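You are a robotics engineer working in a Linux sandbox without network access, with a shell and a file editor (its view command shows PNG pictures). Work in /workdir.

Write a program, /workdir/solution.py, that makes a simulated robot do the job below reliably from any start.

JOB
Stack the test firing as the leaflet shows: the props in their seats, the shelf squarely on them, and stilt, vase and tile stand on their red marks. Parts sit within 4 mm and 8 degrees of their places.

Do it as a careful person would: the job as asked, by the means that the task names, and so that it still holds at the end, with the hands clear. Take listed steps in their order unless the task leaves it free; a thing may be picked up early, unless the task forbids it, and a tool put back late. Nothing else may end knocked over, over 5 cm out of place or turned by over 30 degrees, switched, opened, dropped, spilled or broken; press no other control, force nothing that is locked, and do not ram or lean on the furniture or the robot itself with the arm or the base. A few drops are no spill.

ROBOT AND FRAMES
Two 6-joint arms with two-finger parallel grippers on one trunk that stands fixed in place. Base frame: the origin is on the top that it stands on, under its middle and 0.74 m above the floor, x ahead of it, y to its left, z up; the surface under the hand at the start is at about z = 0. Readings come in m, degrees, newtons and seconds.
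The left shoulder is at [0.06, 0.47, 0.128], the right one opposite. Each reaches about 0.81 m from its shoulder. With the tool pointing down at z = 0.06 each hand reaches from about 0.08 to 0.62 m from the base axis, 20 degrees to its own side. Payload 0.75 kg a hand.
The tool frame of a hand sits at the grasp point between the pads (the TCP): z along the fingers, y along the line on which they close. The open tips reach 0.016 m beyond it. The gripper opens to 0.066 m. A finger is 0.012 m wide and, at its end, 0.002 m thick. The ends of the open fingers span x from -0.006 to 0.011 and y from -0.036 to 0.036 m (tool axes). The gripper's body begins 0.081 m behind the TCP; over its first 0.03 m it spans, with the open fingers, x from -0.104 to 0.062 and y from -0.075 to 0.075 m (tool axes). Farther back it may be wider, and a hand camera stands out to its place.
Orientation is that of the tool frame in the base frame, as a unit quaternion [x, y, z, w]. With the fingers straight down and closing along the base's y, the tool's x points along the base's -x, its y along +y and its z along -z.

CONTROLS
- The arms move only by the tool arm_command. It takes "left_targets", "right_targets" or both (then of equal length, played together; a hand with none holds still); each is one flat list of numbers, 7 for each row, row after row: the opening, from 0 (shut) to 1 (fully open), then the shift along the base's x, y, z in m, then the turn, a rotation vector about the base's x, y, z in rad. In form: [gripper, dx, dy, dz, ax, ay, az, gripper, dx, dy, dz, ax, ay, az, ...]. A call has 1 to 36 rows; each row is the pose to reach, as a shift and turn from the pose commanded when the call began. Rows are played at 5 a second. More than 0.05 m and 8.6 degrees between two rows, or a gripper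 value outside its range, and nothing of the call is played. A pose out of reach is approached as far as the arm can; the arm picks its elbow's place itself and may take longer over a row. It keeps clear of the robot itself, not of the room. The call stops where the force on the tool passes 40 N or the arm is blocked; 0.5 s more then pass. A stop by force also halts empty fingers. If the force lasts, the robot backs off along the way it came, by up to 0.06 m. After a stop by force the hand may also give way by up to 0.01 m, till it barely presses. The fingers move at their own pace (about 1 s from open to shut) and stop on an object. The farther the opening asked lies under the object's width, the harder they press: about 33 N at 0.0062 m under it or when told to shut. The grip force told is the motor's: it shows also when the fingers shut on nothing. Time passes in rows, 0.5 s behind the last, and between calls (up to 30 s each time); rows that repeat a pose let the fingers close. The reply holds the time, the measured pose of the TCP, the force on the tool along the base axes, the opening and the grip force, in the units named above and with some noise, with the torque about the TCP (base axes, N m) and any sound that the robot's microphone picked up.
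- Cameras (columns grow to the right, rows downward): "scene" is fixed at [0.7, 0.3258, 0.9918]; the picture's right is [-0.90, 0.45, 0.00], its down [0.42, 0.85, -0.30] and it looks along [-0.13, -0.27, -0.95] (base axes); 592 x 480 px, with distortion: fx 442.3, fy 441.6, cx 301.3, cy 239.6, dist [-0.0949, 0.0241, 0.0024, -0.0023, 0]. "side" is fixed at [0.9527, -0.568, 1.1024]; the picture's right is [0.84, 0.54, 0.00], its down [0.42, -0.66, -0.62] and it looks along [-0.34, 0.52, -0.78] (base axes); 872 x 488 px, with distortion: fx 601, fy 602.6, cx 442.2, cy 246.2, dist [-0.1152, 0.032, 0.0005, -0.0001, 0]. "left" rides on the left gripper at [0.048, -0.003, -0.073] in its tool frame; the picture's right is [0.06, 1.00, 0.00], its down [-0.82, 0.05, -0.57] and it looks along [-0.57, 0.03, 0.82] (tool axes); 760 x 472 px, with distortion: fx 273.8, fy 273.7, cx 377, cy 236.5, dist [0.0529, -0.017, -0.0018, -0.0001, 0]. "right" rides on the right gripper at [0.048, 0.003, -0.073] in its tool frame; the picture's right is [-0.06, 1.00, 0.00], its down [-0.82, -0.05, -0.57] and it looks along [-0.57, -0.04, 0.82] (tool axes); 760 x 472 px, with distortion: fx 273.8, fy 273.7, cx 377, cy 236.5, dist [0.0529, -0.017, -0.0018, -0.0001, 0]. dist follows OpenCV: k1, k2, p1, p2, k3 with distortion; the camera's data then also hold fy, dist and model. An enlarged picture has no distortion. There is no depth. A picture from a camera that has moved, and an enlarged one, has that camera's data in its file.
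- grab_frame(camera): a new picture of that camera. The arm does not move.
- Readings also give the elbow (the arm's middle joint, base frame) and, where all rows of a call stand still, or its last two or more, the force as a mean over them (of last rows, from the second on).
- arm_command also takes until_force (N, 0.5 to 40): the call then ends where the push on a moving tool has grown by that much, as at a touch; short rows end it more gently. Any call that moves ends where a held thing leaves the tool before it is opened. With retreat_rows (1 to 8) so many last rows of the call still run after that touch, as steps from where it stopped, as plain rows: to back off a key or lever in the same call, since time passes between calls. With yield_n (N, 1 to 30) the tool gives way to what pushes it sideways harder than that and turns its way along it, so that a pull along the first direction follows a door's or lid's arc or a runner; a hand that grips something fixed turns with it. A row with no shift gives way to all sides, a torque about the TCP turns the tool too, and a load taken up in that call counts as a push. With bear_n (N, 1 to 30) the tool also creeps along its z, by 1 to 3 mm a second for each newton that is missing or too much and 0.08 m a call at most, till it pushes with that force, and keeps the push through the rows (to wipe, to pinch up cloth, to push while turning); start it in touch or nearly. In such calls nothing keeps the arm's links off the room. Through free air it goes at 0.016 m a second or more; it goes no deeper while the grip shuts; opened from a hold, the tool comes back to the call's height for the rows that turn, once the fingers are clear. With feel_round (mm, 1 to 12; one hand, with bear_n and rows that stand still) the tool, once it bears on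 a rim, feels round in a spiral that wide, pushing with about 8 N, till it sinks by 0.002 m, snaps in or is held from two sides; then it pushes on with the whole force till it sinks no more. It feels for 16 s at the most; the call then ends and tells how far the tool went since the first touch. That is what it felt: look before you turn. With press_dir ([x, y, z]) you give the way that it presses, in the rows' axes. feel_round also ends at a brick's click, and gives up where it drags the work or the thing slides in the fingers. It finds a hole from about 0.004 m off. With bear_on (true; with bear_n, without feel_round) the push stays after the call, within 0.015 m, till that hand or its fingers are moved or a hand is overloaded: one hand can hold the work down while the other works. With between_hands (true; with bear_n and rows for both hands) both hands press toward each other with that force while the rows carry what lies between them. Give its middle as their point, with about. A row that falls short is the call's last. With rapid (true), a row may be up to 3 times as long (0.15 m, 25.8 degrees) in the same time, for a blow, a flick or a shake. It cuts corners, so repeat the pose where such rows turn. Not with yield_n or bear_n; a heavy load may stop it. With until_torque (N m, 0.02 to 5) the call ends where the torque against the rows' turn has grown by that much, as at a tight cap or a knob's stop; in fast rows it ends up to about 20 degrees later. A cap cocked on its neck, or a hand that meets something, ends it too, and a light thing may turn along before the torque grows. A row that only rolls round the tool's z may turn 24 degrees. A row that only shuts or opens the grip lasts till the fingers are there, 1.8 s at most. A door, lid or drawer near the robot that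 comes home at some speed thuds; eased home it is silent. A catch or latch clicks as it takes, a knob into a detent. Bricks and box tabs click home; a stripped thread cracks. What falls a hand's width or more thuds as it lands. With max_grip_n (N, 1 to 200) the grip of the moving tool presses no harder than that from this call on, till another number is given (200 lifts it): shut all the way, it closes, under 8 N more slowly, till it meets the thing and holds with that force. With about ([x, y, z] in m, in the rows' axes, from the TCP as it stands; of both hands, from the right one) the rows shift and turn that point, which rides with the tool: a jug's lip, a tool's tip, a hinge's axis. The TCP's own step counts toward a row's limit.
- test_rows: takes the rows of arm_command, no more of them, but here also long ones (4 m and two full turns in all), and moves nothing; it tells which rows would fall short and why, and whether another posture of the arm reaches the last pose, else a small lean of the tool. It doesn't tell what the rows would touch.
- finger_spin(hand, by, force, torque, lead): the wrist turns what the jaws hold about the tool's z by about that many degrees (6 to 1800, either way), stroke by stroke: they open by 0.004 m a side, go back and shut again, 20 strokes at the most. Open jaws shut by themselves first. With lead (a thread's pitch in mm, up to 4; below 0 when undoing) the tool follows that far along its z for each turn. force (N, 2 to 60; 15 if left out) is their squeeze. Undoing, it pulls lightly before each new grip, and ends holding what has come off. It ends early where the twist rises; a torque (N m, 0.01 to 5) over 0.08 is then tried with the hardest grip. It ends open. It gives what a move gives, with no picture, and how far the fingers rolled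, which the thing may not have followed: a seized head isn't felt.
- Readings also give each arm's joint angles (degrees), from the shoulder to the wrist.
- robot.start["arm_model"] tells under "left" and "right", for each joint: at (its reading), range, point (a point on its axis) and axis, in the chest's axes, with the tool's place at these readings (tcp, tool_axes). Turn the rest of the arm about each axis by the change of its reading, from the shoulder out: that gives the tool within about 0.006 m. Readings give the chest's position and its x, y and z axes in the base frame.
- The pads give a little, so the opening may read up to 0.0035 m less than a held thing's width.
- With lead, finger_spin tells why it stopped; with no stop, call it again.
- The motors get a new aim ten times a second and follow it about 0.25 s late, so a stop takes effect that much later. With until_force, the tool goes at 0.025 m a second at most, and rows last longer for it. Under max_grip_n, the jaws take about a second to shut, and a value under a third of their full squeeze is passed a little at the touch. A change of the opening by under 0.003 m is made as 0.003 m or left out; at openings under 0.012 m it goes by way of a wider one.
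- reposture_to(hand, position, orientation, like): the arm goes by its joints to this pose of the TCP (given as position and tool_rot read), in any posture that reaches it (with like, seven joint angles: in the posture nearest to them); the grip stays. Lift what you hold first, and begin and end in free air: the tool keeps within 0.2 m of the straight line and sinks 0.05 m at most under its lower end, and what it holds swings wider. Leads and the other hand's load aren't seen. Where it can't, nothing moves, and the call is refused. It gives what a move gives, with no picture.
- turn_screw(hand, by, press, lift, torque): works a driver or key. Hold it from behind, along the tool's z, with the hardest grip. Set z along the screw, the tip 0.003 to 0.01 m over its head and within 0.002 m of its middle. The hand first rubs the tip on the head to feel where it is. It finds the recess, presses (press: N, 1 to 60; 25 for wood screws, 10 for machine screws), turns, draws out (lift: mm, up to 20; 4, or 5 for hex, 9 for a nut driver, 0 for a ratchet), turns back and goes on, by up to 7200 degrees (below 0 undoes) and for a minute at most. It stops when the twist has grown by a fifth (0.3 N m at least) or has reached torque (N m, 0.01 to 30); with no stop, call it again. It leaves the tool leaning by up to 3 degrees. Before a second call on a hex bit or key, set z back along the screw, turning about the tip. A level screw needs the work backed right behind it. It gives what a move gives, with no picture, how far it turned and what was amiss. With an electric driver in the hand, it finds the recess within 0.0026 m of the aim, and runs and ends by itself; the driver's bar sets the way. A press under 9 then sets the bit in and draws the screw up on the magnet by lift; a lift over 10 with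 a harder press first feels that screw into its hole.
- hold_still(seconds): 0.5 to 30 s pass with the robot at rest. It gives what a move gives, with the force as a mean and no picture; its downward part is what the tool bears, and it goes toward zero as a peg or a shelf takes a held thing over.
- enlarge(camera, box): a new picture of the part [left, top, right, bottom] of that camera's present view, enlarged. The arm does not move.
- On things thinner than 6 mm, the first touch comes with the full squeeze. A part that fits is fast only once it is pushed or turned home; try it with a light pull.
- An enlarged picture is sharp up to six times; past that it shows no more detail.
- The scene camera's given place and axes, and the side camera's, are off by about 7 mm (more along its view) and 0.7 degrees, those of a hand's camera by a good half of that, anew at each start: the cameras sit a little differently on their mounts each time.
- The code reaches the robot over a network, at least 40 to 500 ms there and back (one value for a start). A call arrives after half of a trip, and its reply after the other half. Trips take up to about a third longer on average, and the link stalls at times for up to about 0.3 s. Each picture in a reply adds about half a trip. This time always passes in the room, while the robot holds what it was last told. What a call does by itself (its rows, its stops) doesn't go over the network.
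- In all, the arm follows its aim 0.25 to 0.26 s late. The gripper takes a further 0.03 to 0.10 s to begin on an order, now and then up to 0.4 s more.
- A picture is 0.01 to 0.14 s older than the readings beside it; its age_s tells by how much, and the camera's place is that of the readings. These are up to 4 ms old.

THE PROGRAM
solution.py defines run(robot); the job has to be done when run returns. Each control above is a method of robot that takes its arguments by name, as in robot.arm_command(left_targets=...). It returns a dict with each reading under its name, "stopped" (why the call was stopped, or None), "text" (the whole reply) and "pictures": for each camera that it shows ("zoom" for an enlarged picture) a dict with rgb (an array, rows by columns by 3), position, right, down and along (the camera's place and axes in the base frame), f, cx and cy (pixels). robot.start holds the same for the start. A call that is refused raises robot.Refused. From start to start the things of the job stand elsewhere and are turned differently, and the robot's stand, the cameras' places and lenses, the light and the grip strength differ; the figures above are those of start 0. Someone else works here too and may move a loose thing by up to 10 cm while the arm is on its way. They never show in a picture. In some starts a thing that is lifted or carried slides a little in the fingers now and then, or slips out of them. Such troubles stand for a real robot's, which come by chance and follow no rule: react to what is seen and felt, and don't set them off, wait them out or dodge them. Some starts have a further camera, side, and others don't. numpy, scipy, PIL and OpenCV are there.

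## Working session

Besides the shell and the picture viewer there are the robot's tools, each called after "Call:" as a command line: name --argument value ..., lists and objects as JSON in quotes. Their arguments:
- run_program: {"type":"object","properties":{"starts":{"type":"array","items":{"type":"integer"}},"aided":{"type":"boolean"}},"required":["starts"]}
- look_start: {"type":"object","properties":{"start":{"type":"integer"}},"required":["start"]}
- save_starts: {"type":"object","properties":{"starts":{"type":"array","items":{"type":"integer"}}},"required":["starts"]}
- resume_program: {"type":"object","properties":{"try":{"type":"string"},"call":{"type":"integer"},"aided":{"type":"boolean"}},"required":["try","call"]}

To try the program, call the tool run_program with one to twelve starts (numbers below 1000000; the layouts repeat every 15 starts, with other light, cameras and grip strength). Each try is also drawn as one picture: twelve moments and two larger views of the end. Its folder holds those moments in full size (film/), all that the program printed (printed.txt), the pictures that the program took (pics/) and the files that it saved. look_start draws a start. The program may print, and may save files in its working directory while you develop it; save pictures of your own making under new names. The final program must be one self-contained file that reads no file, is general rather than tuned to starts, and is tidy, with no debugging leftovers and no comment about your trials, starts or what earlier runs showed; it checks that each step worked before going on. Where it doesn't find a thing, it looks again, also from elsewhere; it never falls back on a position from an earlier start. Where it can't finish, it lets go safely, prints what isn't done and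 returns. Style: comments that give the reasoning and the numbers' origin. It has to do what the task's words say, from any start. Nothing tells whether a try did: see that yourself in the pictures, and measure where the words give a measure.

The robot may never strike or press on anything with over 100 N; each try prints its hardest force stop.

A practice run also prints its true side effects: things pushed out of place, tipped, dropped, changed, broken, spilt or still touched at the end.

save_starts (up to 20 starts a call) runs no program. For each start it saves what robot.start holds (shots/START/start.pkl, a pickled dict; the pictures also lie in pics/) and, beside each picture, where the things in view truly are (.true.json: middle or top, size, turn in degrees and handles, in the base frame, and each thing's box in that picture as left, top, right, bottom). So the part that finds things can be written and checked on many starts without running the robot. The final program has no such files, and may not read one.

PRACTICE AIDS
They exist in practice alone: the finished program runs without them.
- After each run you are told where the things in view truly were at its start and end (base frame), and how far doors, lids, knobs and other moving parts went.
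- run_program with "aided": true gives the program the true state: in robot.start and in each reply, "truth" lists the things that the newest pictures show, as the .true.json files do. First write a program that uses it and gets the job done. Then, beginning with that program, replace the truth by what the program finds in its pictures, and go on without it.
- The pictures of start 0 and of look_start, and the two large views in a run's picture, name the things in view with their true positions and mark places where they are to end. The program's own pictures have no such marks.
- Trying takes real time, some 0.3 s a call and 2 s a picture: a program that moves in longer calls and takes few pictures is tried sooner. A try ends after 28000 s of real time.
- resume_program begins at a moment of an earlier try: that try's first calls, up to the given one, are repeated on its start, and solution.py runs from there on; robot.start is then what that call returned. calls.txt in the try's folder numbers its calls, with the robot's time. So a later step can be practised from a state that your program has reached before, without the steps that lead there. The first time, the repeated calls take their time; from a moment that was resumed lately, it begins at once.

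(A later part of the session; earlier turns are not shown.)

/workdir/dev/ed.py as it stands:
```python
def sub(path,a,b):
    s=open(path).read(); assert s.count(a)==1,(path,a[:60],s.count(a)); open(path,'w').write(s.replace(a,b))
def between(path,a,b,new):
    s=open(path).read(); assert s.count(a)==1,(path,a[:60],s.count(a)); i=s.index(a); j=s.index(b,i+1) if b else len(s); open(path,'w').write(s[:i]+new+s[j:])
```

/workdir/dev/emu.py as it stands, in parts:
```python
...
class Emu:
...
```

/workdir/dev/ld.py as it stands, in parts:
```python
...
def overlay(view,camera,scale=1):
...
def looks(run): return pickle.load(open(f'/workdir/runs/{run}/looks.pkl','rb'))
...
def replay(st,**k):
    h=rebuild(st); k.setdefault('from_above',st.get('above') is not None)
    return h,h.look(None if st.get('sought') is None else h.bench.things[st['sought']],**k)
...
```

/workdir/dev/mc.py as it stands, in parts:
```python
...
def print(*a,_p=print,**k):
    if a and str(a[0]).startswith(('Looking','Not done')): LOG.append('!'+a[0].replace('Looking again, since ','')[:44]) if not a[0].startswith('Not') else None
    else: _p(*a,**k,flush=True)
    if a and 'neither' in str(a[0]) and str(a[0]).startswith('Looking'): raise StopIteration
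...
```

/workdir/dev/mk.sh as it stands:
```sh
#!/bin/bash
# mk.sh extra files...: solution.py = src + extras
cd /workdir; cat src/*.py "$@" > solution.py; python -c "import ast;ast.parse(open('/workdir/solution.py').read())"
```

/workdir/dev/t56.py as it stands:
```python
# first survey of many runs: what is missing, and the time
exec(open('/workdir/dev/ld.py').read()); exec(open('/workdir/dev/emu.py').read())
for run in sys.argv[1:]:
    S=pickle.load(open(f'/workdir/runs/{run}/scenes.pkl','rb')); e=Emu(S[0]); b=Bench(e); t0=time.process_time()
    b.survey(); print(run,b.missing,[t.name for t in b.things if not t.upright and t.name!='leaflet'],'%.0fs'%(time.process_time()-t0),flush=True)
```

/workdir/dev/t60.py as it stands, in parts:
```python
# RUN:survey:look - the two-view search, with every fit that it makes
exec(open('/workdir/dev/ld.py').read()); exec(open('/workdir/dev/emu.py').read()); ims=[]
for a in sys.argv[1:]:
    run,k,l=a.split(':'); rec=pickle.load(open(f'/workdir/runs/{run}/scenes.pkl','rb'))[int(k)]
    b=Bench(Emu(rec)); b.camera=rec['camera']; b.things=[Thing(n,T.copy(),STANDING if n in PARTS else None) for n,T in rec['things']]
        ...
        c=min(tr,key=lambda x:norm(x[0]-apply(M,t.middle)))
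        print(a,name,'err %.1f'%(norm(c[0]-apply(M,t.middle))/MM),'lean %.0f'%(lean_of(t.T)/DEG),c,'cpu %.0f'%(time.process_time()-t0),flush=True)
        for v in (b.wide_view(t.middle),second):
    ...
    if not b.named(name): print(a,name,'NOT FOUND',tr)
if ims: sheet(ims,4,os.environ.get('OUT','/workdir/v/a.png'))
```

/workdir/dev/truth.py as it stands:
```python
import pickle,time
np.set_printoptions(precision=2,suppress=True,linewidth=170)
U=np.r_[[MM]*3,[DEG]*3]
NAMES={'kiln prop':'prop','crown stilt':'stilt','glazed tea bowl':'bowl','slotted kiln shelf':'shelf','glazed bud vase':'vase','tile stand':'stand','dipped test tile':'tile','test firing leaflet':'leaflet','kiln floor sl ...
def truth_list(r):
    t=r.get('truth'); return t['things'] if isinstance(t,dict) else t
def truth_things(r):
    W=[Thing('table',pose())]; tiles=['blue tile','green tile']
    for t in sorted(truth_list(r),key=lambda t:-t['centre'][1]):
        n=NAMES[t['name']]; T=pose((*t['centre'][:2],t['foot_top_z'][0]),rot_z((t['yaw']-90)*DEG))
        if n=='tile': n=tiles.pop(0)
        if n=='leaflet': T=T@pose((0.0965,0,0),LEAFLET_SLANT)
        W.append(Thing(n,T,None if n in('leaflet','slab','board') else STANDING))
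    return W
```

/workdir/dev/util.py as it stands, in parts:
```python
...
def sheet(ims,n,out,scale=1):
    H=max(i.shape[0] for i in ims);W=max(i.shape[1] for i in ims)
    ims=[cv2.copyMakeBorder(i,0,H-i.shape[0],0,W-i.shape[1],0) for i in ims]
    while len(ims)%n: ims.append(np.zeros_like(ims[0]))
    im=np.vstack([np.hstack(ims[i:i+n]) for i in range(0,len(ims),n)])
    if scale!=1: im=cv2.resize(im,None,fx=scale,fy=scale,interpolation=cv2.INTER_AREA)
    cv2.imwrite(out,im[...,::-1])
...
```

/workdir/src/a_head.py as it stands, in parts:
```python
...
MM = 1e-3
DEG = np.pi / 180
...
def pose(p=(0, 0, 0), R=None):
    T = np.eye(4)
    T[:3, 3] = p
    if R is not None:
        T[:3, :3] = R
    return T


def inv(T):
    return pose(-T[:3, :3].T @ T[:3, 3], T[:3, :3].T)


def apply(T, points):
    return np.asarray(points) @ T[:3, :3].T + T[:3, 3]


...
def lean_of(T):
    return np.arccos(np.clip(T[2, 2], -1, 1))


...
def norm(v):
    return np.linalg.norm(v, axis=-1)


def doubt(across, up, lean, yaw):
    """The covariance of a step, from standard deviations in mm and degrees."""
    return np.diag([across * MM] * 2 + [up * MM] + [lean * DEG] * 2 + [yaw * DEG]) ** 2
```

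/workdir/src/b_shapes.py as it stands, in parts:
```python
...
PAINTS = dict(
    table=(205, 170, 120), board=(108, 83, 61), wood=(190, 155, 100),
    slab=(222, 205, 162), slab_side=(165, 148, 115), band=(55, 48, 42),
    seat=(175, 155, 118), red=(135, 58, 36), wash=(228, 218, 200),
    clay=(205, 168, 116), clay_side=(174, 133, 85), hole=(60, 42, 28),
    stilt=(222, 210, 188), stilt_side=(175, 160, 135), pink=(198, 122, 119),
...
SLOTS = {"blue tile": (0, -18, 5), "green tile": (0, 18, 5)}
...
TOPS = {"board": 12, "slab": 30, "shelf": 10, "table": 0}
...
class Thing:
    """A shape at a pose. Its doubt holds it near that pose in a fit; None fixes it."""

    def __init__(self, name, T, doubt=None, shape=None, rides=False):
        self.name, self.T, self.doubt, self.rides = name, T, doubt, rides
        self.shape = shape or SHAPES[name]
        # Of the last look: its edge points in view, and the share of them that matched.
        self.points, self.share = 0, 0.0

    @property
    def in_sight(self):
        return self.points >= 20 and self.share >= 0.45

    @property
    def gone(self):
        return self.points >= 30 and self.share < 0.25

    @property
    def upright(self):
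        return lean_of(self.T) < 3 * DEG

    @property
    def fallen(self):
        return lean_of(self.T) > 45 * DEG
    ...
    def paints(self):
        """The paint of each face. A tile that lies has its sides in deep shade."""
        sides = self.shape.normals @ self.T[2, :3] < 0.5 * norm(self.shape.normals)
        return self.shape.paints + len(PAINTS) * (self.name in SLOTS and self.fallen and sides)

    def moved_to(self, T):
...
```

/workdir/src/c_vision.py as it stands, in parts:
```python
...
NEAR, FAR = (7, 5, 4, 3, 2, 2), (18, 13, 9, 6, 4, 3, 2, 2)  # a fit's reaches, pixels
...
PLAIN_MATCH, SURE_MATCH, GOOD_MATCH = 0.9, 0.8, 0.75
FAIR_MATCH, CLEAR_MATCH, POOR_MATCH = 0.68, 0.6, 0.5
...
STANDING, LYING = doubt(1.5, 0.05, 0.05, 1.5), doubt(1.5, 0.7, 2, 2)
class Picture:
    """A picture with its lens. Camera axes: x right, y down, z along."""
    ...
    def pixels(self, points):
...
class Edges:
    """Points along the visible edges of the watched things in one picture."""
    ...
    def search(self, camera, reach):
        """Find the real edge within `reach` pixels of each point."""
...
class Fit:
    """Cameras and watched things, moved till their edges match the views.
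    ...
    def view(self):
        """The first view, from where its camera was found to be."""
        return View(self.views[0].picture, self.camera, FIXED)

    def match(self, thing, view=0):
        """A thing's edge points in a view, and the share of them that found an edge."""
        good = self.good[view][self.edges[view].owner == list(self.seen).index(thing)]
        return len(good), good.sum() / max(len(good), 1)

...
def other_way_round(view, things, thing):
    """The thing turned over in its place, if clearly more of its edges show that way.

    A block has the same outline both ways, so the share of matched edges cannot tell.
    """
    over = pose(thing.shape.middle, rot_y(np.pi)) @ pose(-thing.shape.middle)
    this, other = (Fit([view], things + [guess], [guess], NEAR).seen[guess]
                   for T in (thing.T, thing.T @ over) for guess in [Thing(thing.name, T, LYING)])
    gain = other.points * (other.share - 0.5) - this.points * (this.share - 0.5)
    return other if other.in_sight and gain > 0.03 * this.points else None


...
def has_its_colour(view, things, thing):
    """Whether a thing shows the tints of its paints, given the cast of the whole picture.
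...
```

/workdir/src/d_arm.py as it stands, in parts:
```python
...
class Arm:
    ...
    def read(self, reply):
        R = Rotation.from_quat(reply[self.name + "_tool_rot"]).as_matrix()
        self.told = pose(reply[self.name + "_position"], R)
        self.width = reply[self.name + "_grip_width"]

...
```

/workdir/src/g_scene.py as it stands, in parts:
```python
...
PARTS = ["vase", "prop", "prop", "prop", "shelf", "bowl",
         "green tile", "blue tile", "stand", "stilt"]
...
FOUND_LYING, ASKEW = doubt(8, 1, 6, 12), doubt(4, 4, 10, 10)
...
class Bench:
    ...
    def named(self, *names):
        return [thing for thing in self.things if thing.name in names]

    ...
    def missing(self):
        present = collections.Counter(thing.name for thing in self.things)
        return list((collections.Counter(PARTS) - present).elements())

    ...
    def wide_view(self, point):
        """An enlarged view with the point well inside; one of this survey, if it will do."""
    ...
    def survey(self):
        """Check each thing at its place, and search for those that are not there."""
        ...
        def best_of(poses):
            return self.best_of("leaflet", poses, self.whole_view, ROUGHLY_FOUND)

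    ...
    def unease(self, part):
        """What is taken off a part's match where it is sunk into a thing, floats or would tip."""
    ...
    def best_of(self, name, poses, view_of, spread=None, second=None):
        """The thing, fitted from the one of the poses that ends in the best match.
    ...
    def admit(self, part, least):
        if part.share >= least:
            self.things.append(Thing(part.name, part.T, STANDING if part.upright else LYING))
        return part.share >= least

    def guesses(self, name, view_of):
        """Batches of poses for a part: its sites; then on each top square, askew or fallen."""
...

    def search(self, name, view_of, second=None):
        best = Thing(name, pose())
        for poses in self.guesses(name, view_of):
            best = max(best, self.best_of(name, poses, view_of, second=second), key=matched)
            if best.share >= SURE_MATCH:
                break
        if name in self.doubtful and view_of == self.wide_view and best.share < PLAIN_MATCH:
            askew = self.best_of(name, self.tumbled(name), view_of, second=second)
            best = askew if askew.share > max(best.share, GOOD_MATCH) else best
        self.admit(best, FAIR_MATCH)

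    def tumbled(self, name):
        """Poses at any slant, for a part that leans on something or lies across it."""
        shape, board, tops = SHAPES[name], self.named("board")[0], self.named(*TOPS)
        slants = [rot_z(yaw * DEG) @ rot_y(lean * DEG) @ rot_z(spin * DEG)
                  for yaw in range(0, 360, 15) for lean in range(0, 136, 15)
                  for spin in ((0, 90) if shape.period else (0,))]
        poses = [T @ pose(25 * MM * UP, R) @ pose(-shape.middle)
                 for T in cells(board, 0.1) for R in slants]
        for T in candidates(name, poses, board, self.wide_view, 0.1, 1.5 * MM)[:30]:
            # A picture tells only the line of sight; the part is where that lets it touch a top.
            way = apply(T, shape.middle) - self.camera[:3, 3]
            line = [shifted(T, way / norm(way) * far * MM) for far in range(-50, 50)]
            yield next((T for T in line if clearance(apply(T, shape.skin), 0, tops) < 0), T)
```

```bash
cd /workdir; cat > dev/t61.py <<'E'
# RUN:survey:look - fits from the pose that the live run found, with and without shaded sides
exec(open('/workdir/dev/ld.py').read()); exec(open('/workdir/dev/emu.py').read()); ims=[]
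shaded=Thing.paints; plain=property(lambda s:s.shape.paints)
for a in sys.argv[1:]:
    run,k,l=a.split(':'); rec=pickle.load(open(f'/workdir/runs/{run}/scenes.pkl','rb'))[int(k)]
    b=Bench(Emu(rec)); b.camera=rec['camera']; b.things=[Thing(n,T.copy(),STANDING if n in PARTS else None) for n,T in rec['things']]
    b.whole=Picture(b.robot.pic); name=b.missing[0]; b.doubtful={name}; M=pose((0.435,0.09,0.012))@inv(b.named('slab')[0].T)
    h,fit=replay(looks(run)[int(l)]); second=fit.view._replace(cov=doubt(0.7,0.7,0.05,0.05))
    T=[T for n,T in rec['after'] if n==name][-1]
    for P in (shaded,plain):
        Thing.paints=P
        g=Thing(name,T,FOUND_LYING); v=b.wide_view(g.middle)
        t=Fit([v],b.things+[g],[g],FAR[1:]).seen[g]; s1=t.share; u1=b.unease(t); c1=has_its_colour(v,b.things,t); t.doubt=ASKEW
        f=Fit([v,second],b.things+[t],[t],FAR[1:]); t2=f.seen[t]
        print(a,'shaded' if P is shaded else 'plain','1v %.2f un %.2f'%(s1,u1),c1,apply(M,t.middle)*1000,'2v %.2f un %.2f'%(f.share_of_all,b.unease(t2)),has_its_colour(v,b.things,t2),f.match(t,0),f.match(t,1),apply(M,t2.middle)*1000,'lean %.0f'%(lean_of(t2.T)/DEG))
        for vv in (v,second):
            e=Edges(vv,vv.camera,b.things+[t2],[t2]); e.search(vv.camera,3); u,w=(vv.picture.pixels(apply(inv(vv.camera),t2.middle))*3).astype(int)
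            ims.append(overlay(e,vv.camera,3)[max(w-150,0):w+150,max(u-150,0):u+150])
sheet(ims,4,'/workdir/v/a.png')
E
OMP_NUM_THREADS=1 python dev/t61.py 041_start2:2:14 041_start9:8:57 041_start2:7:44 041_start5:5:40
```

```text
041_start2:2:14 shaded 1v 0.81 un 0.00 True [ 302.84 -109.05    9.96] 2v 0.76 un 0.07 True (67, np.float64(0.7910447761194029)) (52, np.float64(0.7115384615384616)) [ 302.46 -109.51    8.81] lean 73
041_start2:2:14 plain 1v 0.92 un 0.20 True [ 302.61 -109.57   10.6 ] 2v 0.85 un 0.02 True (48, np.float64(0.9375)) (40, np.float64(0.75)) [ 302.28 -109.89    9.73] lean 71
041_start9:8:57 shaded 1v 0.91 un 0.14 True [ 308.96 -105.2    10.44] 2v 0.83 un 0.00 True (64, np.float64(0.921875)) (51, np.float64(0.7058823529411765)) [ 310.22 -104.49   13.68] lean 114
041_start9:8:57 plain 1v 0.98 un 0.15 True [ 308.82 -105.2    10.26] 2v 0.90 un 0.00 True (47, np.float64(0.9787234042553191)) (40, np.float64(0.8)) [ 310.21 -104.39   13.85] lean 115
041_start2:7:44 shaded 1v 0.89 un 0.03 True [405.21 -42.54  18.67] 2v 0.90 un 0.04 True (69, np.float64(0.927536231884058)) (41, np.float64(0.8536585365853658)) [404.1  -43.69  14.57] lean 89
041_start2:7:44 plain 1v 0.76 un 0.01 True [404.72 -42.99  20.26] 2v 1.00 un 0.44 True (48, np.float64(1.0)) (27, np.float64(1.0)) [403.3  -44.39  15.61] lean 88
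041_start5:5:40 shaded 1v 0.77 un 0.45 True [440.6  -86.17  15.69] 2v 0.60 un 0.40 True (27, np.float64(0.7037037037037037)) (38, np.float64(0.5263157894736842)) [440.38 -86.66  15.16] lean 90
041_start5:5:40 plain 1v 0.96 un 0.43 True [440.48 -86.47  15.5 ] 2v 0.82 un 0.53 True (23, np.float64(1.0)) (22, np.float64(0.6363636363636364)) [441.42 -85.27  18.37] lean 87
```

View /workdir/v/a.png

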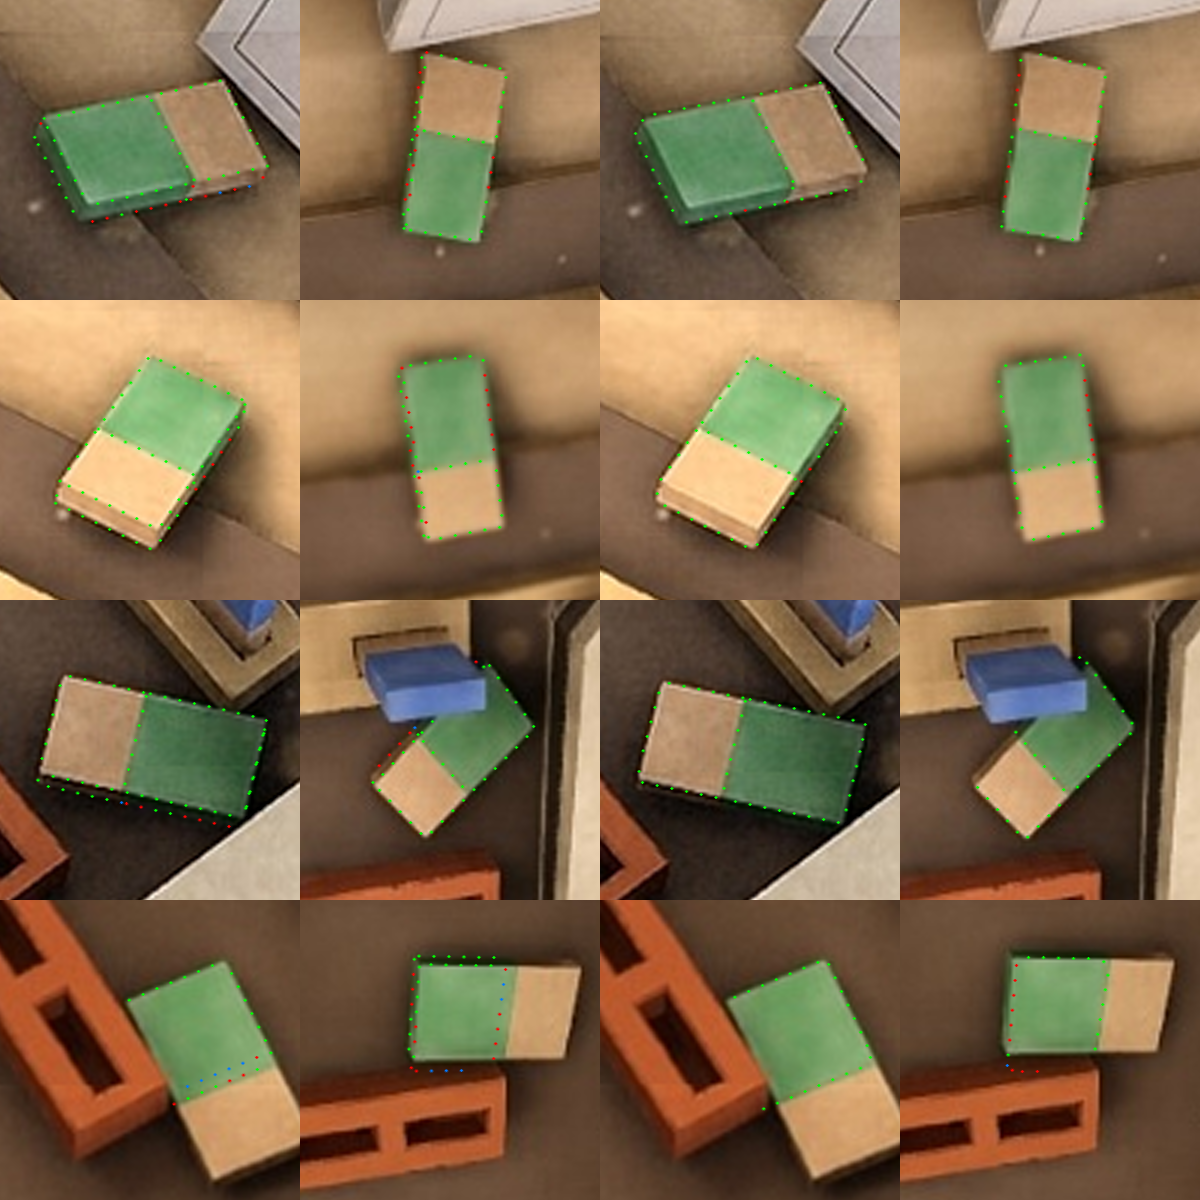

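```bash
cd /workdir; python - <<'E'
import sys; sys.path.insert(0,'dev')
from ed import *
sub('src/b_shapes.py','''        """The paint of each face. A tile that lies has its sides in deep shade."""
        sides = self.shape.normals @ self.T[2, :3] < 0.5 * norm(self.shape.normals)
        return self.shape.paints + len(PAINTS) * (self.name in SLOTS and self.fallen and sides)
''','''        """The paint of each face. A tile that lies level has its sides in deep shade."""
        level = self.name in SLOTS and abs(lean_of(self.T) - 90 * DEG) < 8 * DEG
        sides = self.shape.normals @ self.T[2, :3] < 0.5 * norm(self.shape.normals)
        return self.shape.paints + len(PAINTS) * (level and sides)
''')
E
export OMP_NUM_THREADS=1; (OUT=/tmp/x.png python dev/t60.py 041_start2:2:14 041_start2:7:44 041_start12:5:31 041_start3:3:22 > /tmp/a.txt 2>&1 &); OUT=/tmp/y.png python dev/t60.py 041_start9:8:57 041_start5:5:40 041_start9:2:14 041_start3:7:47 > /tmp/b.txt 2>&1; sleep 5; cat /tmp/a.txt /tmp/b.txt
```

```text
041_start2:2:14 green tile err 2.1 lean 71 ([0.301, -0.111, 0.011], 73, -106.0) cpu 106
041_start2:7:44 green tile err 1.8 lean 90 ([0.403, -0.044, 0.016], 90, 38.0) cpu 13
041_start12:5:31 blue tile err 0.2 lean 105 ([0.395, -0.069, 0.025], 109, 68.0) cpu 111
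041_start3:3:22 green tile err 0.5 lean 46 ([0.399, -0.035, 0.038], 49, 88.0) cpu 117
041_start9:8:57 green tile NOT FOUND [([0.369, -0.06, 0.042], 0, 90.0), ([0.31, -0.105, 0.014], 115, 91.0)]
041_start5:5:40 green tile err 0.5 lean 91 ([0.43, -0.073, 0.016], 90, 173.0) cpu 55
041_start9:2:14 green tile err 1.2 lean 89 ([0.378, -0.106, 0.03], 90, -70.0) cpu 106
041_start3:7:47 blue tile err 0.8 lean 90 ([0.409, -0.004, 0.046], 90, 168.0) cpu 120
```

```bash
cd /workdir; cat > dev/t62.py <<'E'
# RUN:survey:look - the ranks of the tumbled candidates near the truth, and their fits
exec(open('/workdir/dev/ld.py').read()); exec(open('/workdir/dev/emu.py').read())
if os.environ.get('PLAIN'): Thing.paints=property(lambda s:s.shape.paints)
for a in sys.argv[1:]:
    run,k,l=a.split(':'); rec=pickle.load(open(f'/workdir/runs/{run}/scenes.pkl','rb'))[int(k)]
    b=Bench(Emu(rec)); b.camera=rec['camera']; b.things=[Thing(n,T.copy(),STANDING if n in PARTS else None) for n,T in rec['things']]
    b.whole=Picture(b.robot.pic); name=b.missing[0]; b.doubtful={name}; M=pose((0.435,0.09,0.012))@inv(b.named('slab')[0].T)
    h,fit=replay(looks(run)[int(l)]); second=fit.view._replace(cov=doubt(0.7,0.7,0.05,0.05))
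    T0=Thing(name,[T for n,T in rec['after'] if n==name][-1])
    for i,T in enumerate(b.tumbled(name)):
        g=Thing(name,T,FOUND_LYING); d=norm(g.middle-T0.middle)/MM
        if d>25: print(i,'far %.0f'%d,'lean %.0f'%(lean_of(T)/DEG)); continue
        v=b.wide_view(g.middle); t=Fit([v],b.things+[g],[g],FAR[1:]).seen[g]; s1=t.share; u1=b.unease(t); t.doubt=ASKEW
        f=Fit([v,second],b.things+[t],[t],FAR[1:]); t2=f.seen[t]
        print(i,'d %.0f lean %.0f'%(d,lean_of(T)/DEG),'1v %.2f un %.2f'%(s1,u1),apply(M,t.middle)*1000,'2v %.2f un %.2f'%(f.share_of_all,b.unease(t2)),has_its_colour(v,b.things,t2),apply(M,t2.middle)*1000,'lean %.0f'%(lean_of(t2.T)/DEG))
E
export OMP_NUM_THREADS=1; (PLAIN=1 python dev/t62.py 041_start9:8:57 > /tmp/a.txt 2>&1 &) ; python dev/t62.py 041_start9:8:57; sleep 8; cat /tmp/a.txt
```

```text
0 far 30 lean 15
1 far 28 lean 0
2 far 27 lean 15
3 far 31 lean 30
4 far 88 lean 0
5 d 16 lean 45 1v 0.60 un 0.20 [ 296.3  -101.3    18.32] 2v 0.72 un 0.56 True [ 292.07 -103.81    8.2 ] lean 51
6 d 15 lean 15 1v 0.27 un 0.00 [ 307.21 -103.06   24.58] 2v 0.18 un 0.03 True [ 305.46 -101.23   24.02] lean 10
7 far 86 lean 30
8 far 29 lean 45
9 far 77 lean 75
10 far 87 lean 15
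11 d 18 lean 60 1v 0.57 un 0.20 [ 295.47 -101.33   17.89] 2v 0.73 un 0.58 True [ 291.98 -103.84    8.28] lean 52
12 far 221 lean 135
13 far 474 lean 15
14 d 21 lean 135 1v 0.24 un 0.20 [ 294.29 -101.14   27.1 ] 2v 0.37 un 0.50 True [ 292.54 -100.34   31.56] lean 132
15 far 30 lean 30
16 far 436 lean 15
17 far 229 lean 135
18 far 229 lean 135
19 far 220 lean 120
20 far 81 lean 135
21 d 19 lean 75 1v 0.52 un 0.20 [301.72 -93.47  19.37] 2v 0.43 un 0.20 True [302.34 -93.78  20.04] lean 71
22 far 129 lean 45
23 far 91 lean 90
24 d 16 lean 45 1v 0.62 un 0.22 [ 296.37 -101.61   18.33] 2v 0.70 un 0.55 True [ 292.15 -103.9     8.32] lean 51
25 far 92 lean 15
26 far 152 lean 0
27 far 252 lean 120
28 far 83 lean 90
29 far 79 lean 90
0 far 30 lean 15
1 far 28 lean 0
2 far 27 lean 15
3 far 31 lean 30
4 far 88 lean 0
5 d 16 lean 45 1v 0.60 un 0.20 [ 296.3  -101.3    18.32] 2v 0.72 un 0.56 True [ 292.07 -103.81    8.2 ] lean 51
6 d 15 lean 15 1v 0.27 un 0.00 [ 307.21 -103.06   24.58] 2v 0.18 un 0.03 True [ 305.46 -101.23   24.02] lean 10
7 far 86 lean 30
8 far 29 lean 45
9 far 77 lean 75
10 far 87 lean 15
11 d 18 lean 60 1v 0.57 un 0.20 [ 295.47 -101.33   17.89] 2v 0.73 un 0.58 True [ 291.98 -103.84    8.28] lean 52
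12 far 221 lean 135
13 far 474 lean 15
14 d 21 lean 135 1v 0.24 un 0.20 [ 294.29 -101.14   27.1 ] 2v 0.37 un 0.50 True [ 292.54 -100.34   31.56] lean 132
15 far 30 lean 30
16 far 436 lean 15
17 far 229 lean 135
18 far 229 lean 135
19 far 220 lean 120
20 far 81 lean 135
21 d 19 lean 75 1v 0.52 un 0.20 [301.72 -93.47  19.37] 2v 0.43 un 0.20 True [302.34 -93.78  20.04] lean 71
22 far 129 lean 45
23 d 16 lean 45 1v 0.62 un 0.22 [ 296.37 -101.61   18.33] 2v 0.70 un 0.55 True [ 292.15 -103.9     8.32] lean 51
24 far 92 lean 15
25 far 152 lean 0
26 far 252 lean 120
27 d 23 lean 135 1v 0.52 un 0.43 [ 290.4  -101.3    27.28] 2v 0.34 un 0.48 True [ 292.3  -100.47   30.78] lean 131
28 far 30 lean 45
29 d 24 lean 120 1v 0.36 un 0.20 [293.21 -94.74  23.1 ] 2v 0.24 un 0.25 True [292.83 -96.03  22.14] lean 121
```

```bash
cd /workdir; python - <<'E'
import sys; sys.path.insert(0,'dev')
from ed import *
sub('src/b_shapes.py','''        """The paint of each face. A tile that lies level has its sides in deep shade."""
        level = self.name in SLOTS and abs(lean_of(self.T) - 90 * DEG) < 8 * DEG
        sides = self.shape.normals @ self.T[2, :3] < 0.5 * norm(self.shape.normals)
        return self.shape.paints + len(PAINTS) * (level and sides)
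''','''        """The paint of each face. A tile that lies on the dark board has its sides in shade."""
        shape = self.shape
        if (self.name not in SLOTS or not self.fallen
                or abs(apply(self.T, shape.points)[:, 2].min() - TOPS["board"] * MM) > 6 * MM):
            return shape.paints
        sides = shape.normals @ self.T[2, :3] < 0.5 * norm(shape.normals)
        return shape.paints + len(PAINTS) * sides
''')
E
export OMP_NUM_THREADS=1; (OUT=/tmp/x.png python dev/t60.py 041_start2:2:14 041_start2:7:44 041_start12:5:31 041_start3:3:22 041_start5:1:9 > /tmp/a.txt 2>&1 &); OUT=/tmp/y.png python dev/t60.py 041_start9:8:57 041_start5:5:40 041_start9:2:14 041_start3:7:47 041_start11:2:14 > /tmp/b.txt 2>&1; sleep 5; cat /tmp/a.txt /tmp/b.txt
```

```text
041_start2:2:14 green tile err 2.1 lean 71 ([0.301, -0.111, 0.011], 73, -106.0) cpu 105
041_start2:7:44 green tile err 1.8 lean 90 ([0.403, -0.044, 0.016], 90, 38.0) cpu 15
041_start12:5:31 blue tile err 0.4 lean 107 ([0.395, -0.069, 0.025], 109, 68.0) cpu 110
041_start3:3:22 green tile err 0.8 lean 50 ([0.399, -0.035, 0.038], 49, 88.0) cpu 101
041_start5:1:9 blue tile err 0.7 lean 89 ([0.391, -0.058, 0.025], 90, -104.0) cpu 11
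041_start9:8:57 green tile NOT FOUND [([0.369, -0.06, 0.042], 0, 90.0), ([0.31, -0.105, 0.014], 115, 91.0)]
041_start5:5:40 green tile err 0.5 lean 91 ([0.43, -0.073, 0.016], 90, 173.0) cpu 64
041_start9:2:14 green tile err 0.7 lean 86 ([0.378, -0.106, 0.03], 90, -70.0) cpu 109
041_start3:7:47 blue tile err 1.1 lean 89 ([0.409, -0.004, 0.046], 90, 168.0) cpu 100
041_start11:2:14 green tile err 0.4 lean 2 ([0.382, -0.078, 0.051], 2, 90.0) cpu 91
```

```bash
cd /workdir; sed -n 212,226p runs/041_start9/trace.txt | cut -c1-220; ls runs/041_start9; cat dev/ld.py; cat dev/emu.py
```

```text
  slide [ 0.  0. 22.] miss [ 0.5 -0.6 -0.6  0.1  0.1  0.2] Fz -4.0
TROUBLE the left arm stopped: dev drop
DROPPED green tile row 5 z 0.099 [0.369, -0.06, 0.042] y90.0 t0 [0.31, -0.105, 0.014] y91.0 t115
  fingers 25 -> 25.0 moved [ 0.5   0.8  -0.1   0.28 -0.23  0.06] F [ 1.9 -1.  -0.9]
  slide [-0.3 17.5 30.3] miss [ 1.2  1.  -0.8  0.1 -0.2 -0. ] Fz 0.3
  travel left [-17.74 -18.34 107.16   0.    91.18 -17.74] miss [-1.1  -1.5   3.6   0.23 -0.57 -0.23] w 25.0 F [ 2.7 -0.8  1.8]
SURVEY#8 cpu 108 z30 missing [] new ['green tile'] 
  travel right [ 53.76 -10.25 105.94   0.91  67.4   57.39] miss [ 2.07  0.26 -3.3  -0.63  0.35 -0.09] w 44.1 F [-2.  -3.7 -2.1]
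  look#57 t914 r sh 0.85 corr [ 0.11  0.41  0.83  0.14 -0.03 -0.07] cpu 0.4 | green tile 24 0.92 e [  7.6 -25.6  81.7] 0.3 tl 0   
  travel right [-17.74 -18.34 107.16   0.    91.18 -17.74] miss [-1.6   1.1   1.9  -0.23 -0.57 -0.  ] w 44.1 F [ 4.5 -0.4  1.2]
INSPECT green tile 115 e [ 0.2  0.6 -0.3] -0.1 tl 115;
CARRY green tile right cost 2.0 tilt -105 w 26 call 370 t 921
  fingers 38 -> 37.8 moved [-2.8   0.   -0.5   0.12  0.34 -0.11] F [-1.   0.8 -1.3]
  travel right [60.2  14.93 93.7  -8.94 69.78 66.48] miss [ 0.48  0.36 -2.41 -0.28  0.24  0.17] w 37.8 F [-2.6 -3.8 -0.9]
  look#58 t962 r sh 0.79 corr [-0.22  0.26  0.65  0.07 -0.06  0.11] cpu 0.4 | green tile 59 0.68 e [ 0.3  0.7 -0. ] -0.0 tl 115   
calls.txt
film
film.png
looks.pkl
pics
printed.txt
scenes.pkl
solution.py
trace.txt
import sys,pickle,time,json,glob,os
sys.path.insert(0,'/workdir/dev')
from util import *
for f in sorted(glob.glob('/workdir/src/*.py')): exec(compile(open(f).read(),f,'exec'))
np.set_printoptions(precision=2,suppress=True,linewidth=170)
U=np.r_[[MM]*3,[DEG]*3]
def true_world(dy=0):
    P=[('table',(.455,.09,0)),('board',(.455,.09,0)),('slab',(.435,.09,.012)),('shelf',(.4,.325,.042)),('prop',(.54,-.205,.012)),('prop',(.528,-.143,.012)),('prop',(.54,-.081,.012)),('stilt',(.54,.25,.012)),('bowl',(.54,.345,.012)),('vase',(.385,-.2,.012)),('stand',(.457,-.11,.012)),('blue tile',(.37,-.06,.017)),('green tile',(.37,-.12,.017))]
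    return [Thing(n,pose(np.add(p,(0,dy,0))) if n!='table' else pose()) for n,p in P]
def overlay(view,camera,scale=1):
    im=cv2.resize(view.picture.rgb,None,fx=scale,fy=scale,interpolation=cv2.INTER_CUBIC)
    _,px,n=view.place(camera); m=view.misses(camera) if hasattr(view,'found') else np.zeros(len(px))
    w=getattr(view,'weight',np.ones(len(px)))
    for p,mm,ww,nn in zip(px,m,w,n):
        c=(0,255,0) if abs(mm)<1.3 and ww>0.1 else ((255,0,0) if ww>0.1 else (0,120,255))
        q=((p+0.5)*scale-0.5)
        cv2.circle(im,tuple((q*16).astype(int)),14,c,-1,cv2.LINE_AA,4)
    return im
def tool_of(r,h): return pose(r[h+'_position'],Rotation.from_quat(r[h+'_tool_rot']).as_matrix())
def log(run): return {e['name']:e for e in pickle.load(open(f'/workdir/runs/{run}/log.pkl','rb'))}
exec(open('/workdir/dev/truth.py').read())
_start=pickle.load(open('/workdir/shots/3/start.pkl','rb'))
def looks(run): return pickle.load(open(f'/workdir/runs/{run}/looks.pkl','rb'))
def dec(p): return {**p,'rgb':cv2.imdecode(p['rgb'],1)[...,::-1].copy()}
def pic_of(st): return dec(st['pic'])
def rebuild(st):
    class R:
        start=_start
        def grab_frame(camera): return {'pictures':{camera:pic_of(st)}}
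        def enlarge(camera,box): return {'pictures':{'zoom':dec(st['above'])}}
    b=Bench(R); b.things=[Thing(n,T.copy(),d if d is None or d.ndim==2 else np.diag(d**2),None,r) for n,T,d,r in st['things']]; b.camera=st.get('scam'); b.whole=Picture(_start['pictures']['scene'])
    h=Hand(R,st['hand'],b); h.error,h.error_cov,h.told,h.width,h.mount,h.grasp=st['error'].copy(),st['cov'].copy(),h.forward(st['q']),st['width'],st['mount'],st['grasp']
    h.gripped=st.get('gripped',h.grasp); h.grip_share=st.get('gs',0.85)
    h.held=next((t for t in b.things if t.rides),None)
    return h
def replay(st,**k):
    h=rebuild(st); k.setdefault('from_above',st.get('above') is not None)
    return h,h.look(None if st.get('sought') is None else h.bench.things[st['sought']],**k)
def drawn(h,f,k=0,sc=2):
    v=f.views[k]; v.picture.rgb=gamma(v.picture.rgb,0.75)
    e=Edges(v,f.cameras[k],list(f.seen.values()),[f.seen[t] for t in h.bench.watched]); e.search(f.cameras[k],3)
    return overlay(e,f.cameras[k],sc)
# a robot that replays one recorded survey: enlarge is emulated from the recorded zooms
class Emu:
    start=_start
    def __init__(s,rec): s.set(rec); s.n=0
    def set(s,rec):
        s.pic=dec(rec['pic']) if rec['pic']['rgb'].ndim<3 else rec['pic']; s.zooms=[dec(z) for z in rec['zooms']]
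    def grab_frame(s,camera): return {'pictures':{camera:s.pic}}
    def enlarge(s,camera,box):
        s.n+=1; P=Picture(s.pic); l,t,r,b=box; assert 0<=l<r<=592 and 0<=t<b<=480,box
        c=P.rays(np.array([[l,(t+b)/2],[r,(t+b)/2],[(l+r)/2,t],[(l+r)/2,b]],float))
        f=592/(c[1,0]-c[0,0]); cx=-c[0,0]*f; cy=-c[2,1]*f; H=int((c[3,1]-c[2,1])*f)
        u,v=np.meshgrid(np.arange(592),np.arange(H)); R=np.dstack([(u-cx)/f,(v-cy)/f,np.ones_like(u)])
        im=cv2.remap(s.pic['rgb'],P.pixels(R).astype(np.float32),None,cv2.INTER_CUBIC,borderMode=cv2.BORDER_REPLICATE)
        for z in s.zooms:
            px=(R[...,:2]*z['f']+(z['cx'],z['cy'])).astype(np.float32); ok=((px>1)&(px<np.array(z['rgb'].shape[1::-1])-2)).all(-1)
            im[ok]=cv2.remap(z['rgb'],px,None,cv2.INTER_CUBIC)[ok]
        return {'pictures':{'zoom':dict(rgb=im,f=f,cx=cx,cy=cy,**{k:s.pic[k] for k in('position','right','down','along')})}}
def compare(b,truth,ref):
    "errors of the loose things against the truth, in the frame of the true slab"
    M=ref@inv(b.named('slab')[0].T); out=[]
    for t in b.watched:
        if t.name in('board','slab'): continue
        T=M@t.T; ts=[x for x in truth if NAMES[x['name']]==t.name.split()[-1]]
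        if not ts: continue
        if t.name=='leaflet':
            x=ts[0]; T0=pose((*x['centre'][:2],x['foot_top_z'][0]),rot_z((x['yaw']-90)*DEG))@pose((0.0965,0,0),LEAFLET_SLANT)
            out.append(f"leaf {(step_between(T0,T)/U)[[0,1,5]].round(1)}"); continue
        m=apply(T,t.shape.middle); x=min(ts,key=lambda x:norm(m-x['centre'])); d=norm(m-x['centre'])/MM
        y=wrap(yaw_of(T)-(x['yaw']-90)*DEG,t.shape.period or 1e-9)/DEG
        if d>1.5 or abs(y)>2.5: out.append(f"{t.name} {d:.1f}mm {y:.0f}deg")
    return ' | '.join(out)
```

```bash
cd /workdir; sed -e "s#^for a in sys.argv\[1:\]:#exec(open('/workdir/runs/041_start9/solution.py').read().split('\# development only')[0].split('def run(robot)')[0])\nfor a in sys.argv[1:]:#" dev/t60.py > dev/t60old.py; OMP_NUM_THREADS=1 V=1 OUT=/tmp/x.png python dev/t60old.py 041_start9:8:57
```

```text
     8 7 45 0.86 [ 310.32 -104.53   13.56] lean 113 z [-0.92 -0.   -0.39] x [ 0.39  0.02 -0.92]
041_start9:8:57 green tile err 0.7 lean 113 ([0.31, -0.105, 0.014], 115, 91.0) cpu 62
```

```bash
cd /workdir; export OMP_NUM_THREADS=1; (python dev/t56.py $(ls runs | grep -E '^(037|038)_') > /tmp/a.txt 2>&1 &); python dev/t56.py $(ls runs | grep -E '^(039|040)_') > /tmp/b.txt 2>&1; sleep 10; cat /tmp/a.txt /tmp/b.txt; cat dev/mc.sh
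```

```text
037_start40 [] [] 12s
037_start45 [] [] 9s
037_start46 [] [] 12s
037_start47 [] [] 11s
037_start49 [] [] 35s
037_start51 [] [] 12s
037_start52 [] [] 11s
037_start53 [] [] 12s
037_start54 [] [] 12s
037_start56 [] [] 13s
037_start58 [] [] 86s
037_start59 [] [] 8s
038_start10 [] [] 12s
038_start2 [] [] 13s
038_start3 [] [] 12s
038_start5 [] [] 10s
038_start7 [] [] 9s
038_start9 [] [] 12s
039_start60 [] [] 13s
039_start61 [] [] 11s
039_start62 [] [] 11s
039_start63 [] [] 9s
039_start64 [] [] 83s
039_start65 [] ['stand'] 19s
039_start66 ['vase'] [] 37s
039_start67 [] ['stand'] 25s
039_start68 [] [] 12s
039_start70 [] [] 12s
039_start72 [] [] 12s
039_start74 [] [] 10s
040_start0 [] [] 12s
040_start1 [] [] 13s
040_start10 [] [] 27s
040_start11 [] [] 11s
040_start13 [] [] 12s
040_start4 [] [] 7s
040_start6 [] [] 12s
040_start8 [] [] 12s
#!/bin/bash
# mc.sh mode names from n : two processes; prints failures and a count
export OMP_NUM_THREADS=1; cd /workdir; h=$(( $3 + $4/2 )); e=$(( $3 + $4 ))
timeout ${TO:-540} python dev/mc.py $1 $2 $3-$h > /tmp/mc_a.txt 2>&1 & timeout ${TO:-540} python dev/mc.py $1 $2 $h-$e > /tmp/mc_b.txt 2>&1; wait
cat /tmp/mc_a.txt /tmp/mc_b.txt > /tmp/mc.txt; echo "$1 $2: ok $(grep -c ^ok /tmp/mc.txt) of $(wc -l < /tmp/mc.txt)"; grep -E "${SHOW:-^[^o]|!}" /tmp/mc.txt | cut -c1-200
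```

```bash
cd /workdir; for s in 65 66 67 64; do grep -m2 SURVEY runs/039_start$s/trace.txt | cut -c1-150; done; cat > dev/t63.py <<'E'
# first survey of a run, with the best fits of each batch for one part
exec(open('/workdir/dev/ld.py').read()); exec(open('/workdir/dev/emu.py').read()); ims=[]
for a in sys.argv[1:]:
    run,name=a.split(':')
    S=pickle.load(open(f'/workdir/runs/{run}/scenes.pkl','rb')); e=Emu(S[0]); b=Bench(e); _b=b.best_of
    def bo(n,poses,*x,**k):
        r=_b(n,poses,*x,**k)
        if n==name and r.share: print('   ',run,n,r.points,'%.2f'%r.share,apply(inv(b.named('board')[0].T),r.middle)*1000,'lean %.0f'%(lean_of(r.T)/DEG),'unease %.2f'%b.unease(r))
        return r
    b.best_of=bo; b.survey()
    live=[Thing(n,T) for n,T in S[0]['after'] if n==name]; print('live',[apply(inv(b.named('board')[0].T),t.middle)*1000 for t in live])
    for t in (b.named(name) or live):
        v=b.wide_view(t.middle); ed=Edges(v,v.camera,b.things+([] if t in b.things else [t]),[t]); ed.search(v.camera,3); u,w=(v.picture.pixels(apply(inv(v.camera),t.middle))*3).astype(int)
        ims.append(overlay(ed,v.camera,3)[max(w-200,0):w+200,max(u-200,0):u+200])
sheet(ims,3,'/workdir/v/a.png')
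E
OMP_NUM_THREADS=1 python dev/t63.py 039_start65:stand 039_start66:vase 039_start67:stand
```

```text
SURVEY#0 cpu 10 z4 missing [] new  
SURVEY#1 cpu 1 z5 missing [] new [] stilt[18.  -0.7]
SURVEY#0 cpu 36 z23 missing ['vase'] new  
SURVEY#1 cpu 30 z18 missing ['vase'] new [] stilt[18.2 -0.5]
SURVEY#0 cpu 12 z10 missing [] new  
SURVEY#1 cpu 1 z4 missing [] new [] stilt[18.3  0.5]
SURVEY#0 cpu 11 z9 missing [] new  
SURVEY#1 cpu 1 z4 missing [] new [] stilt[17.9  0. ]
    039_start65 stand 97 0.79 [   2.17 -198.47   21.  ] lean 0 unease 0.00
    039_start65 stand 97 0.91 [   1.62 -198.52   21.03] lean 4 unease 0.01
live [array([   2.12, -198.43,   21.  ])]
live []
    039_start67 stand 97 0.79 [   2.52 -198.26   21.  ] lean 0 unease 0.00
    039_start67 stand 97 0.79 [   2.53 -198.26   21.05] lean 0 unease 0.00
    039_start67 stand 57 0.82 [   1.81 -196.01   25.72] lean 95 unease 0.00
live [array([   2.54, -198.3 ,   20.98])]
```

View /workdir/v/a.png

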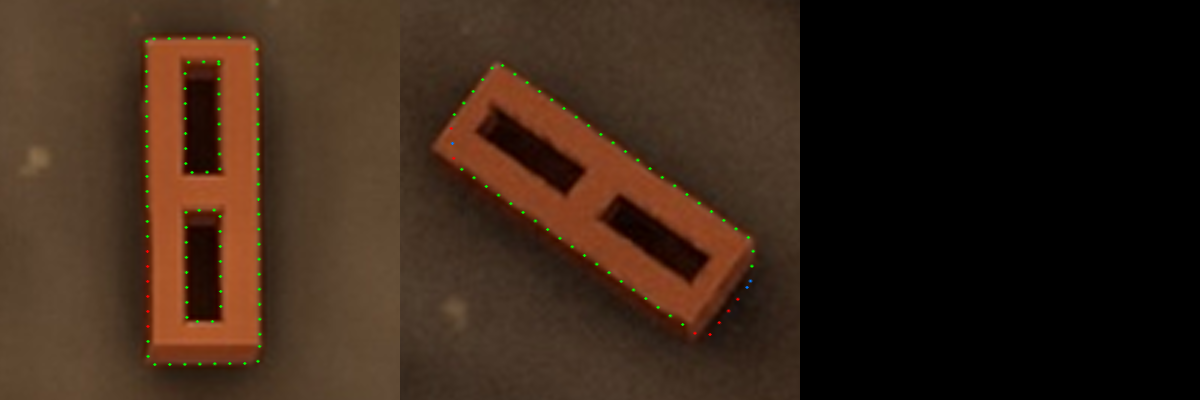

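```bash
cd /workdir; python - <<'E'
import sys; sys.path.insert(0,'dev')
from ed import *
sub('src/b_shapes.py','''    @property
    def gone(self):''','''    @property
    def evidence(self):
        """Its matched points beyond the half that a wrong pose may match as well."""
        return self.points * (self.share - 0.5)

    @property
    def gone(self):''')
sub('src/c_vision.py','''    gain = other.points * (other.share - 0.5) - this.points * (this.share - 0.5)
    return other if other.in_sight and gain > 0.03 * this.points else None
''','''    return other if other.in_sight and other.evidence > this.evidence + 0.03 * this.points else None
''')
between('src/g_scene.py','    def search(self, name, view_of, second=None):','    def tumbled(','''    def search(self, name, view_of, second=None):
        """List a part, if it is found. One that gave no trouble is far likelier to stand."""
        def convincing(part):
            return part.share >= FAIR_MATCH, part.evidence

        best, doubtful = Thing(name, pose()), name in self.doubtful
        for poses in self.guesses(name, view_of):
            found = self.best_of(name, poses, view_of, second=second)
            if found.upright or doubtful or best.share < FAIR_MATCH:
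                best = max(best, found, key=convincing)
            if best.share >= SURE_MATCH:
                break
        if doubtful and view_of == self.wide_view and best.share < PLAIN_MATCH:
            askew = self.best_of(name, self.tumbled(name), view_of, second=second)
            if askew.share > GOOD_MATCH:
                best = max(best, askew, key=convincing)
        self.admit(best, FAIR_MATCH)

''')
E
sed -n '/def search/,/def tumbled/p' src/g_scene.py | head -30; awk 'length>100 {print FILENAME": "FNR}' src/*.py; OMP_NUM_THREADS=1 python dev/t63.py 039_start65:stand 039_start67:stand 039_start64:stand 037_start58:stand
```

```text
    def search(self, name, view_of, second=None):
        """List a part, if it is found. One that gave no trouble is far likelier to stand."""
        def convincing(part):
            return part.share >= FAIR_MATCH, part.evidence

        best, doubtful = Thing(name, pose()), name in self.doubtful
        for poses in self.guesses(name, view_of):
            found = self.best_of(name, poses, view_of, second=second)
            if found.upright or doubtful or best.share < FAIR_MATCH:
                best = max(best, found, key=convincing)
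            if best.share >= SURE_MATCH:
                break
        if doubtful and view_of == self.wide_view and best.share < PLAIN_MATCH:
            askew = self.best_of(name, self.tumbled(name), view_of, second=second)
            if askew.share > GOOD_MATCH:
                best = max(best, askew, key=convincing)
        self.admit(best, FAIR_MATCH)

    def tumbled(self, name):
    039_start65 stand 97 0.79 [   2.17 -198.47   21.  ] lean 0 unease 0.00
    039_start65 stand 97 0.91 [   1.62 -198.52   21.03] lean 4 unease 0.01
live [array([   2.12, -198.43,   21.  ])]
    039_start67 stand 97 0.79 [   2.52 -198.26   21.  ] lean 0 unease 0.00
    039_start67 stand 97 0.79 [   2.53 -198.26   21.05] lean 0 unease 0.00
    039_start67 stand 57 0.82 [   1.81 -196.01   25.72] lean 95 unease 0.00
live [array([   2.54, -198.3 ,   20.98])]
    039_start64 stand 98 0.78 [   1.89 -200.06   21.  ] lean 0 unease 0.00
    039_start64 stand 98 0.78 [   1.9  -200.13   20.96] lean 1 unease 0.00
live [array([   1.83, -200.2 ,   21.03])]
    037_start58 stand 96 0.79 [   1.85 -199.45   21.  ] lean 0 unease 0.00
    037_start58 stand 56 0.70 [   0.79 -206.52   23.82] lean 97 unease 0.07
live [array([   1.86, -199.32,   21.  ])]
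```

```bash
cd /workdir; rm -rf bak/src_042; cp -r src bak/src_042; dev/mk.sh dev/truth.py dev/trace.py; export OMP_NUM_THREADS=1; (nice -n 15 python dev/t60.py $(cat /tmp/cases.txt) > /tmp/r60a.txt 2>&1 &)
```

```text
(no output)
```

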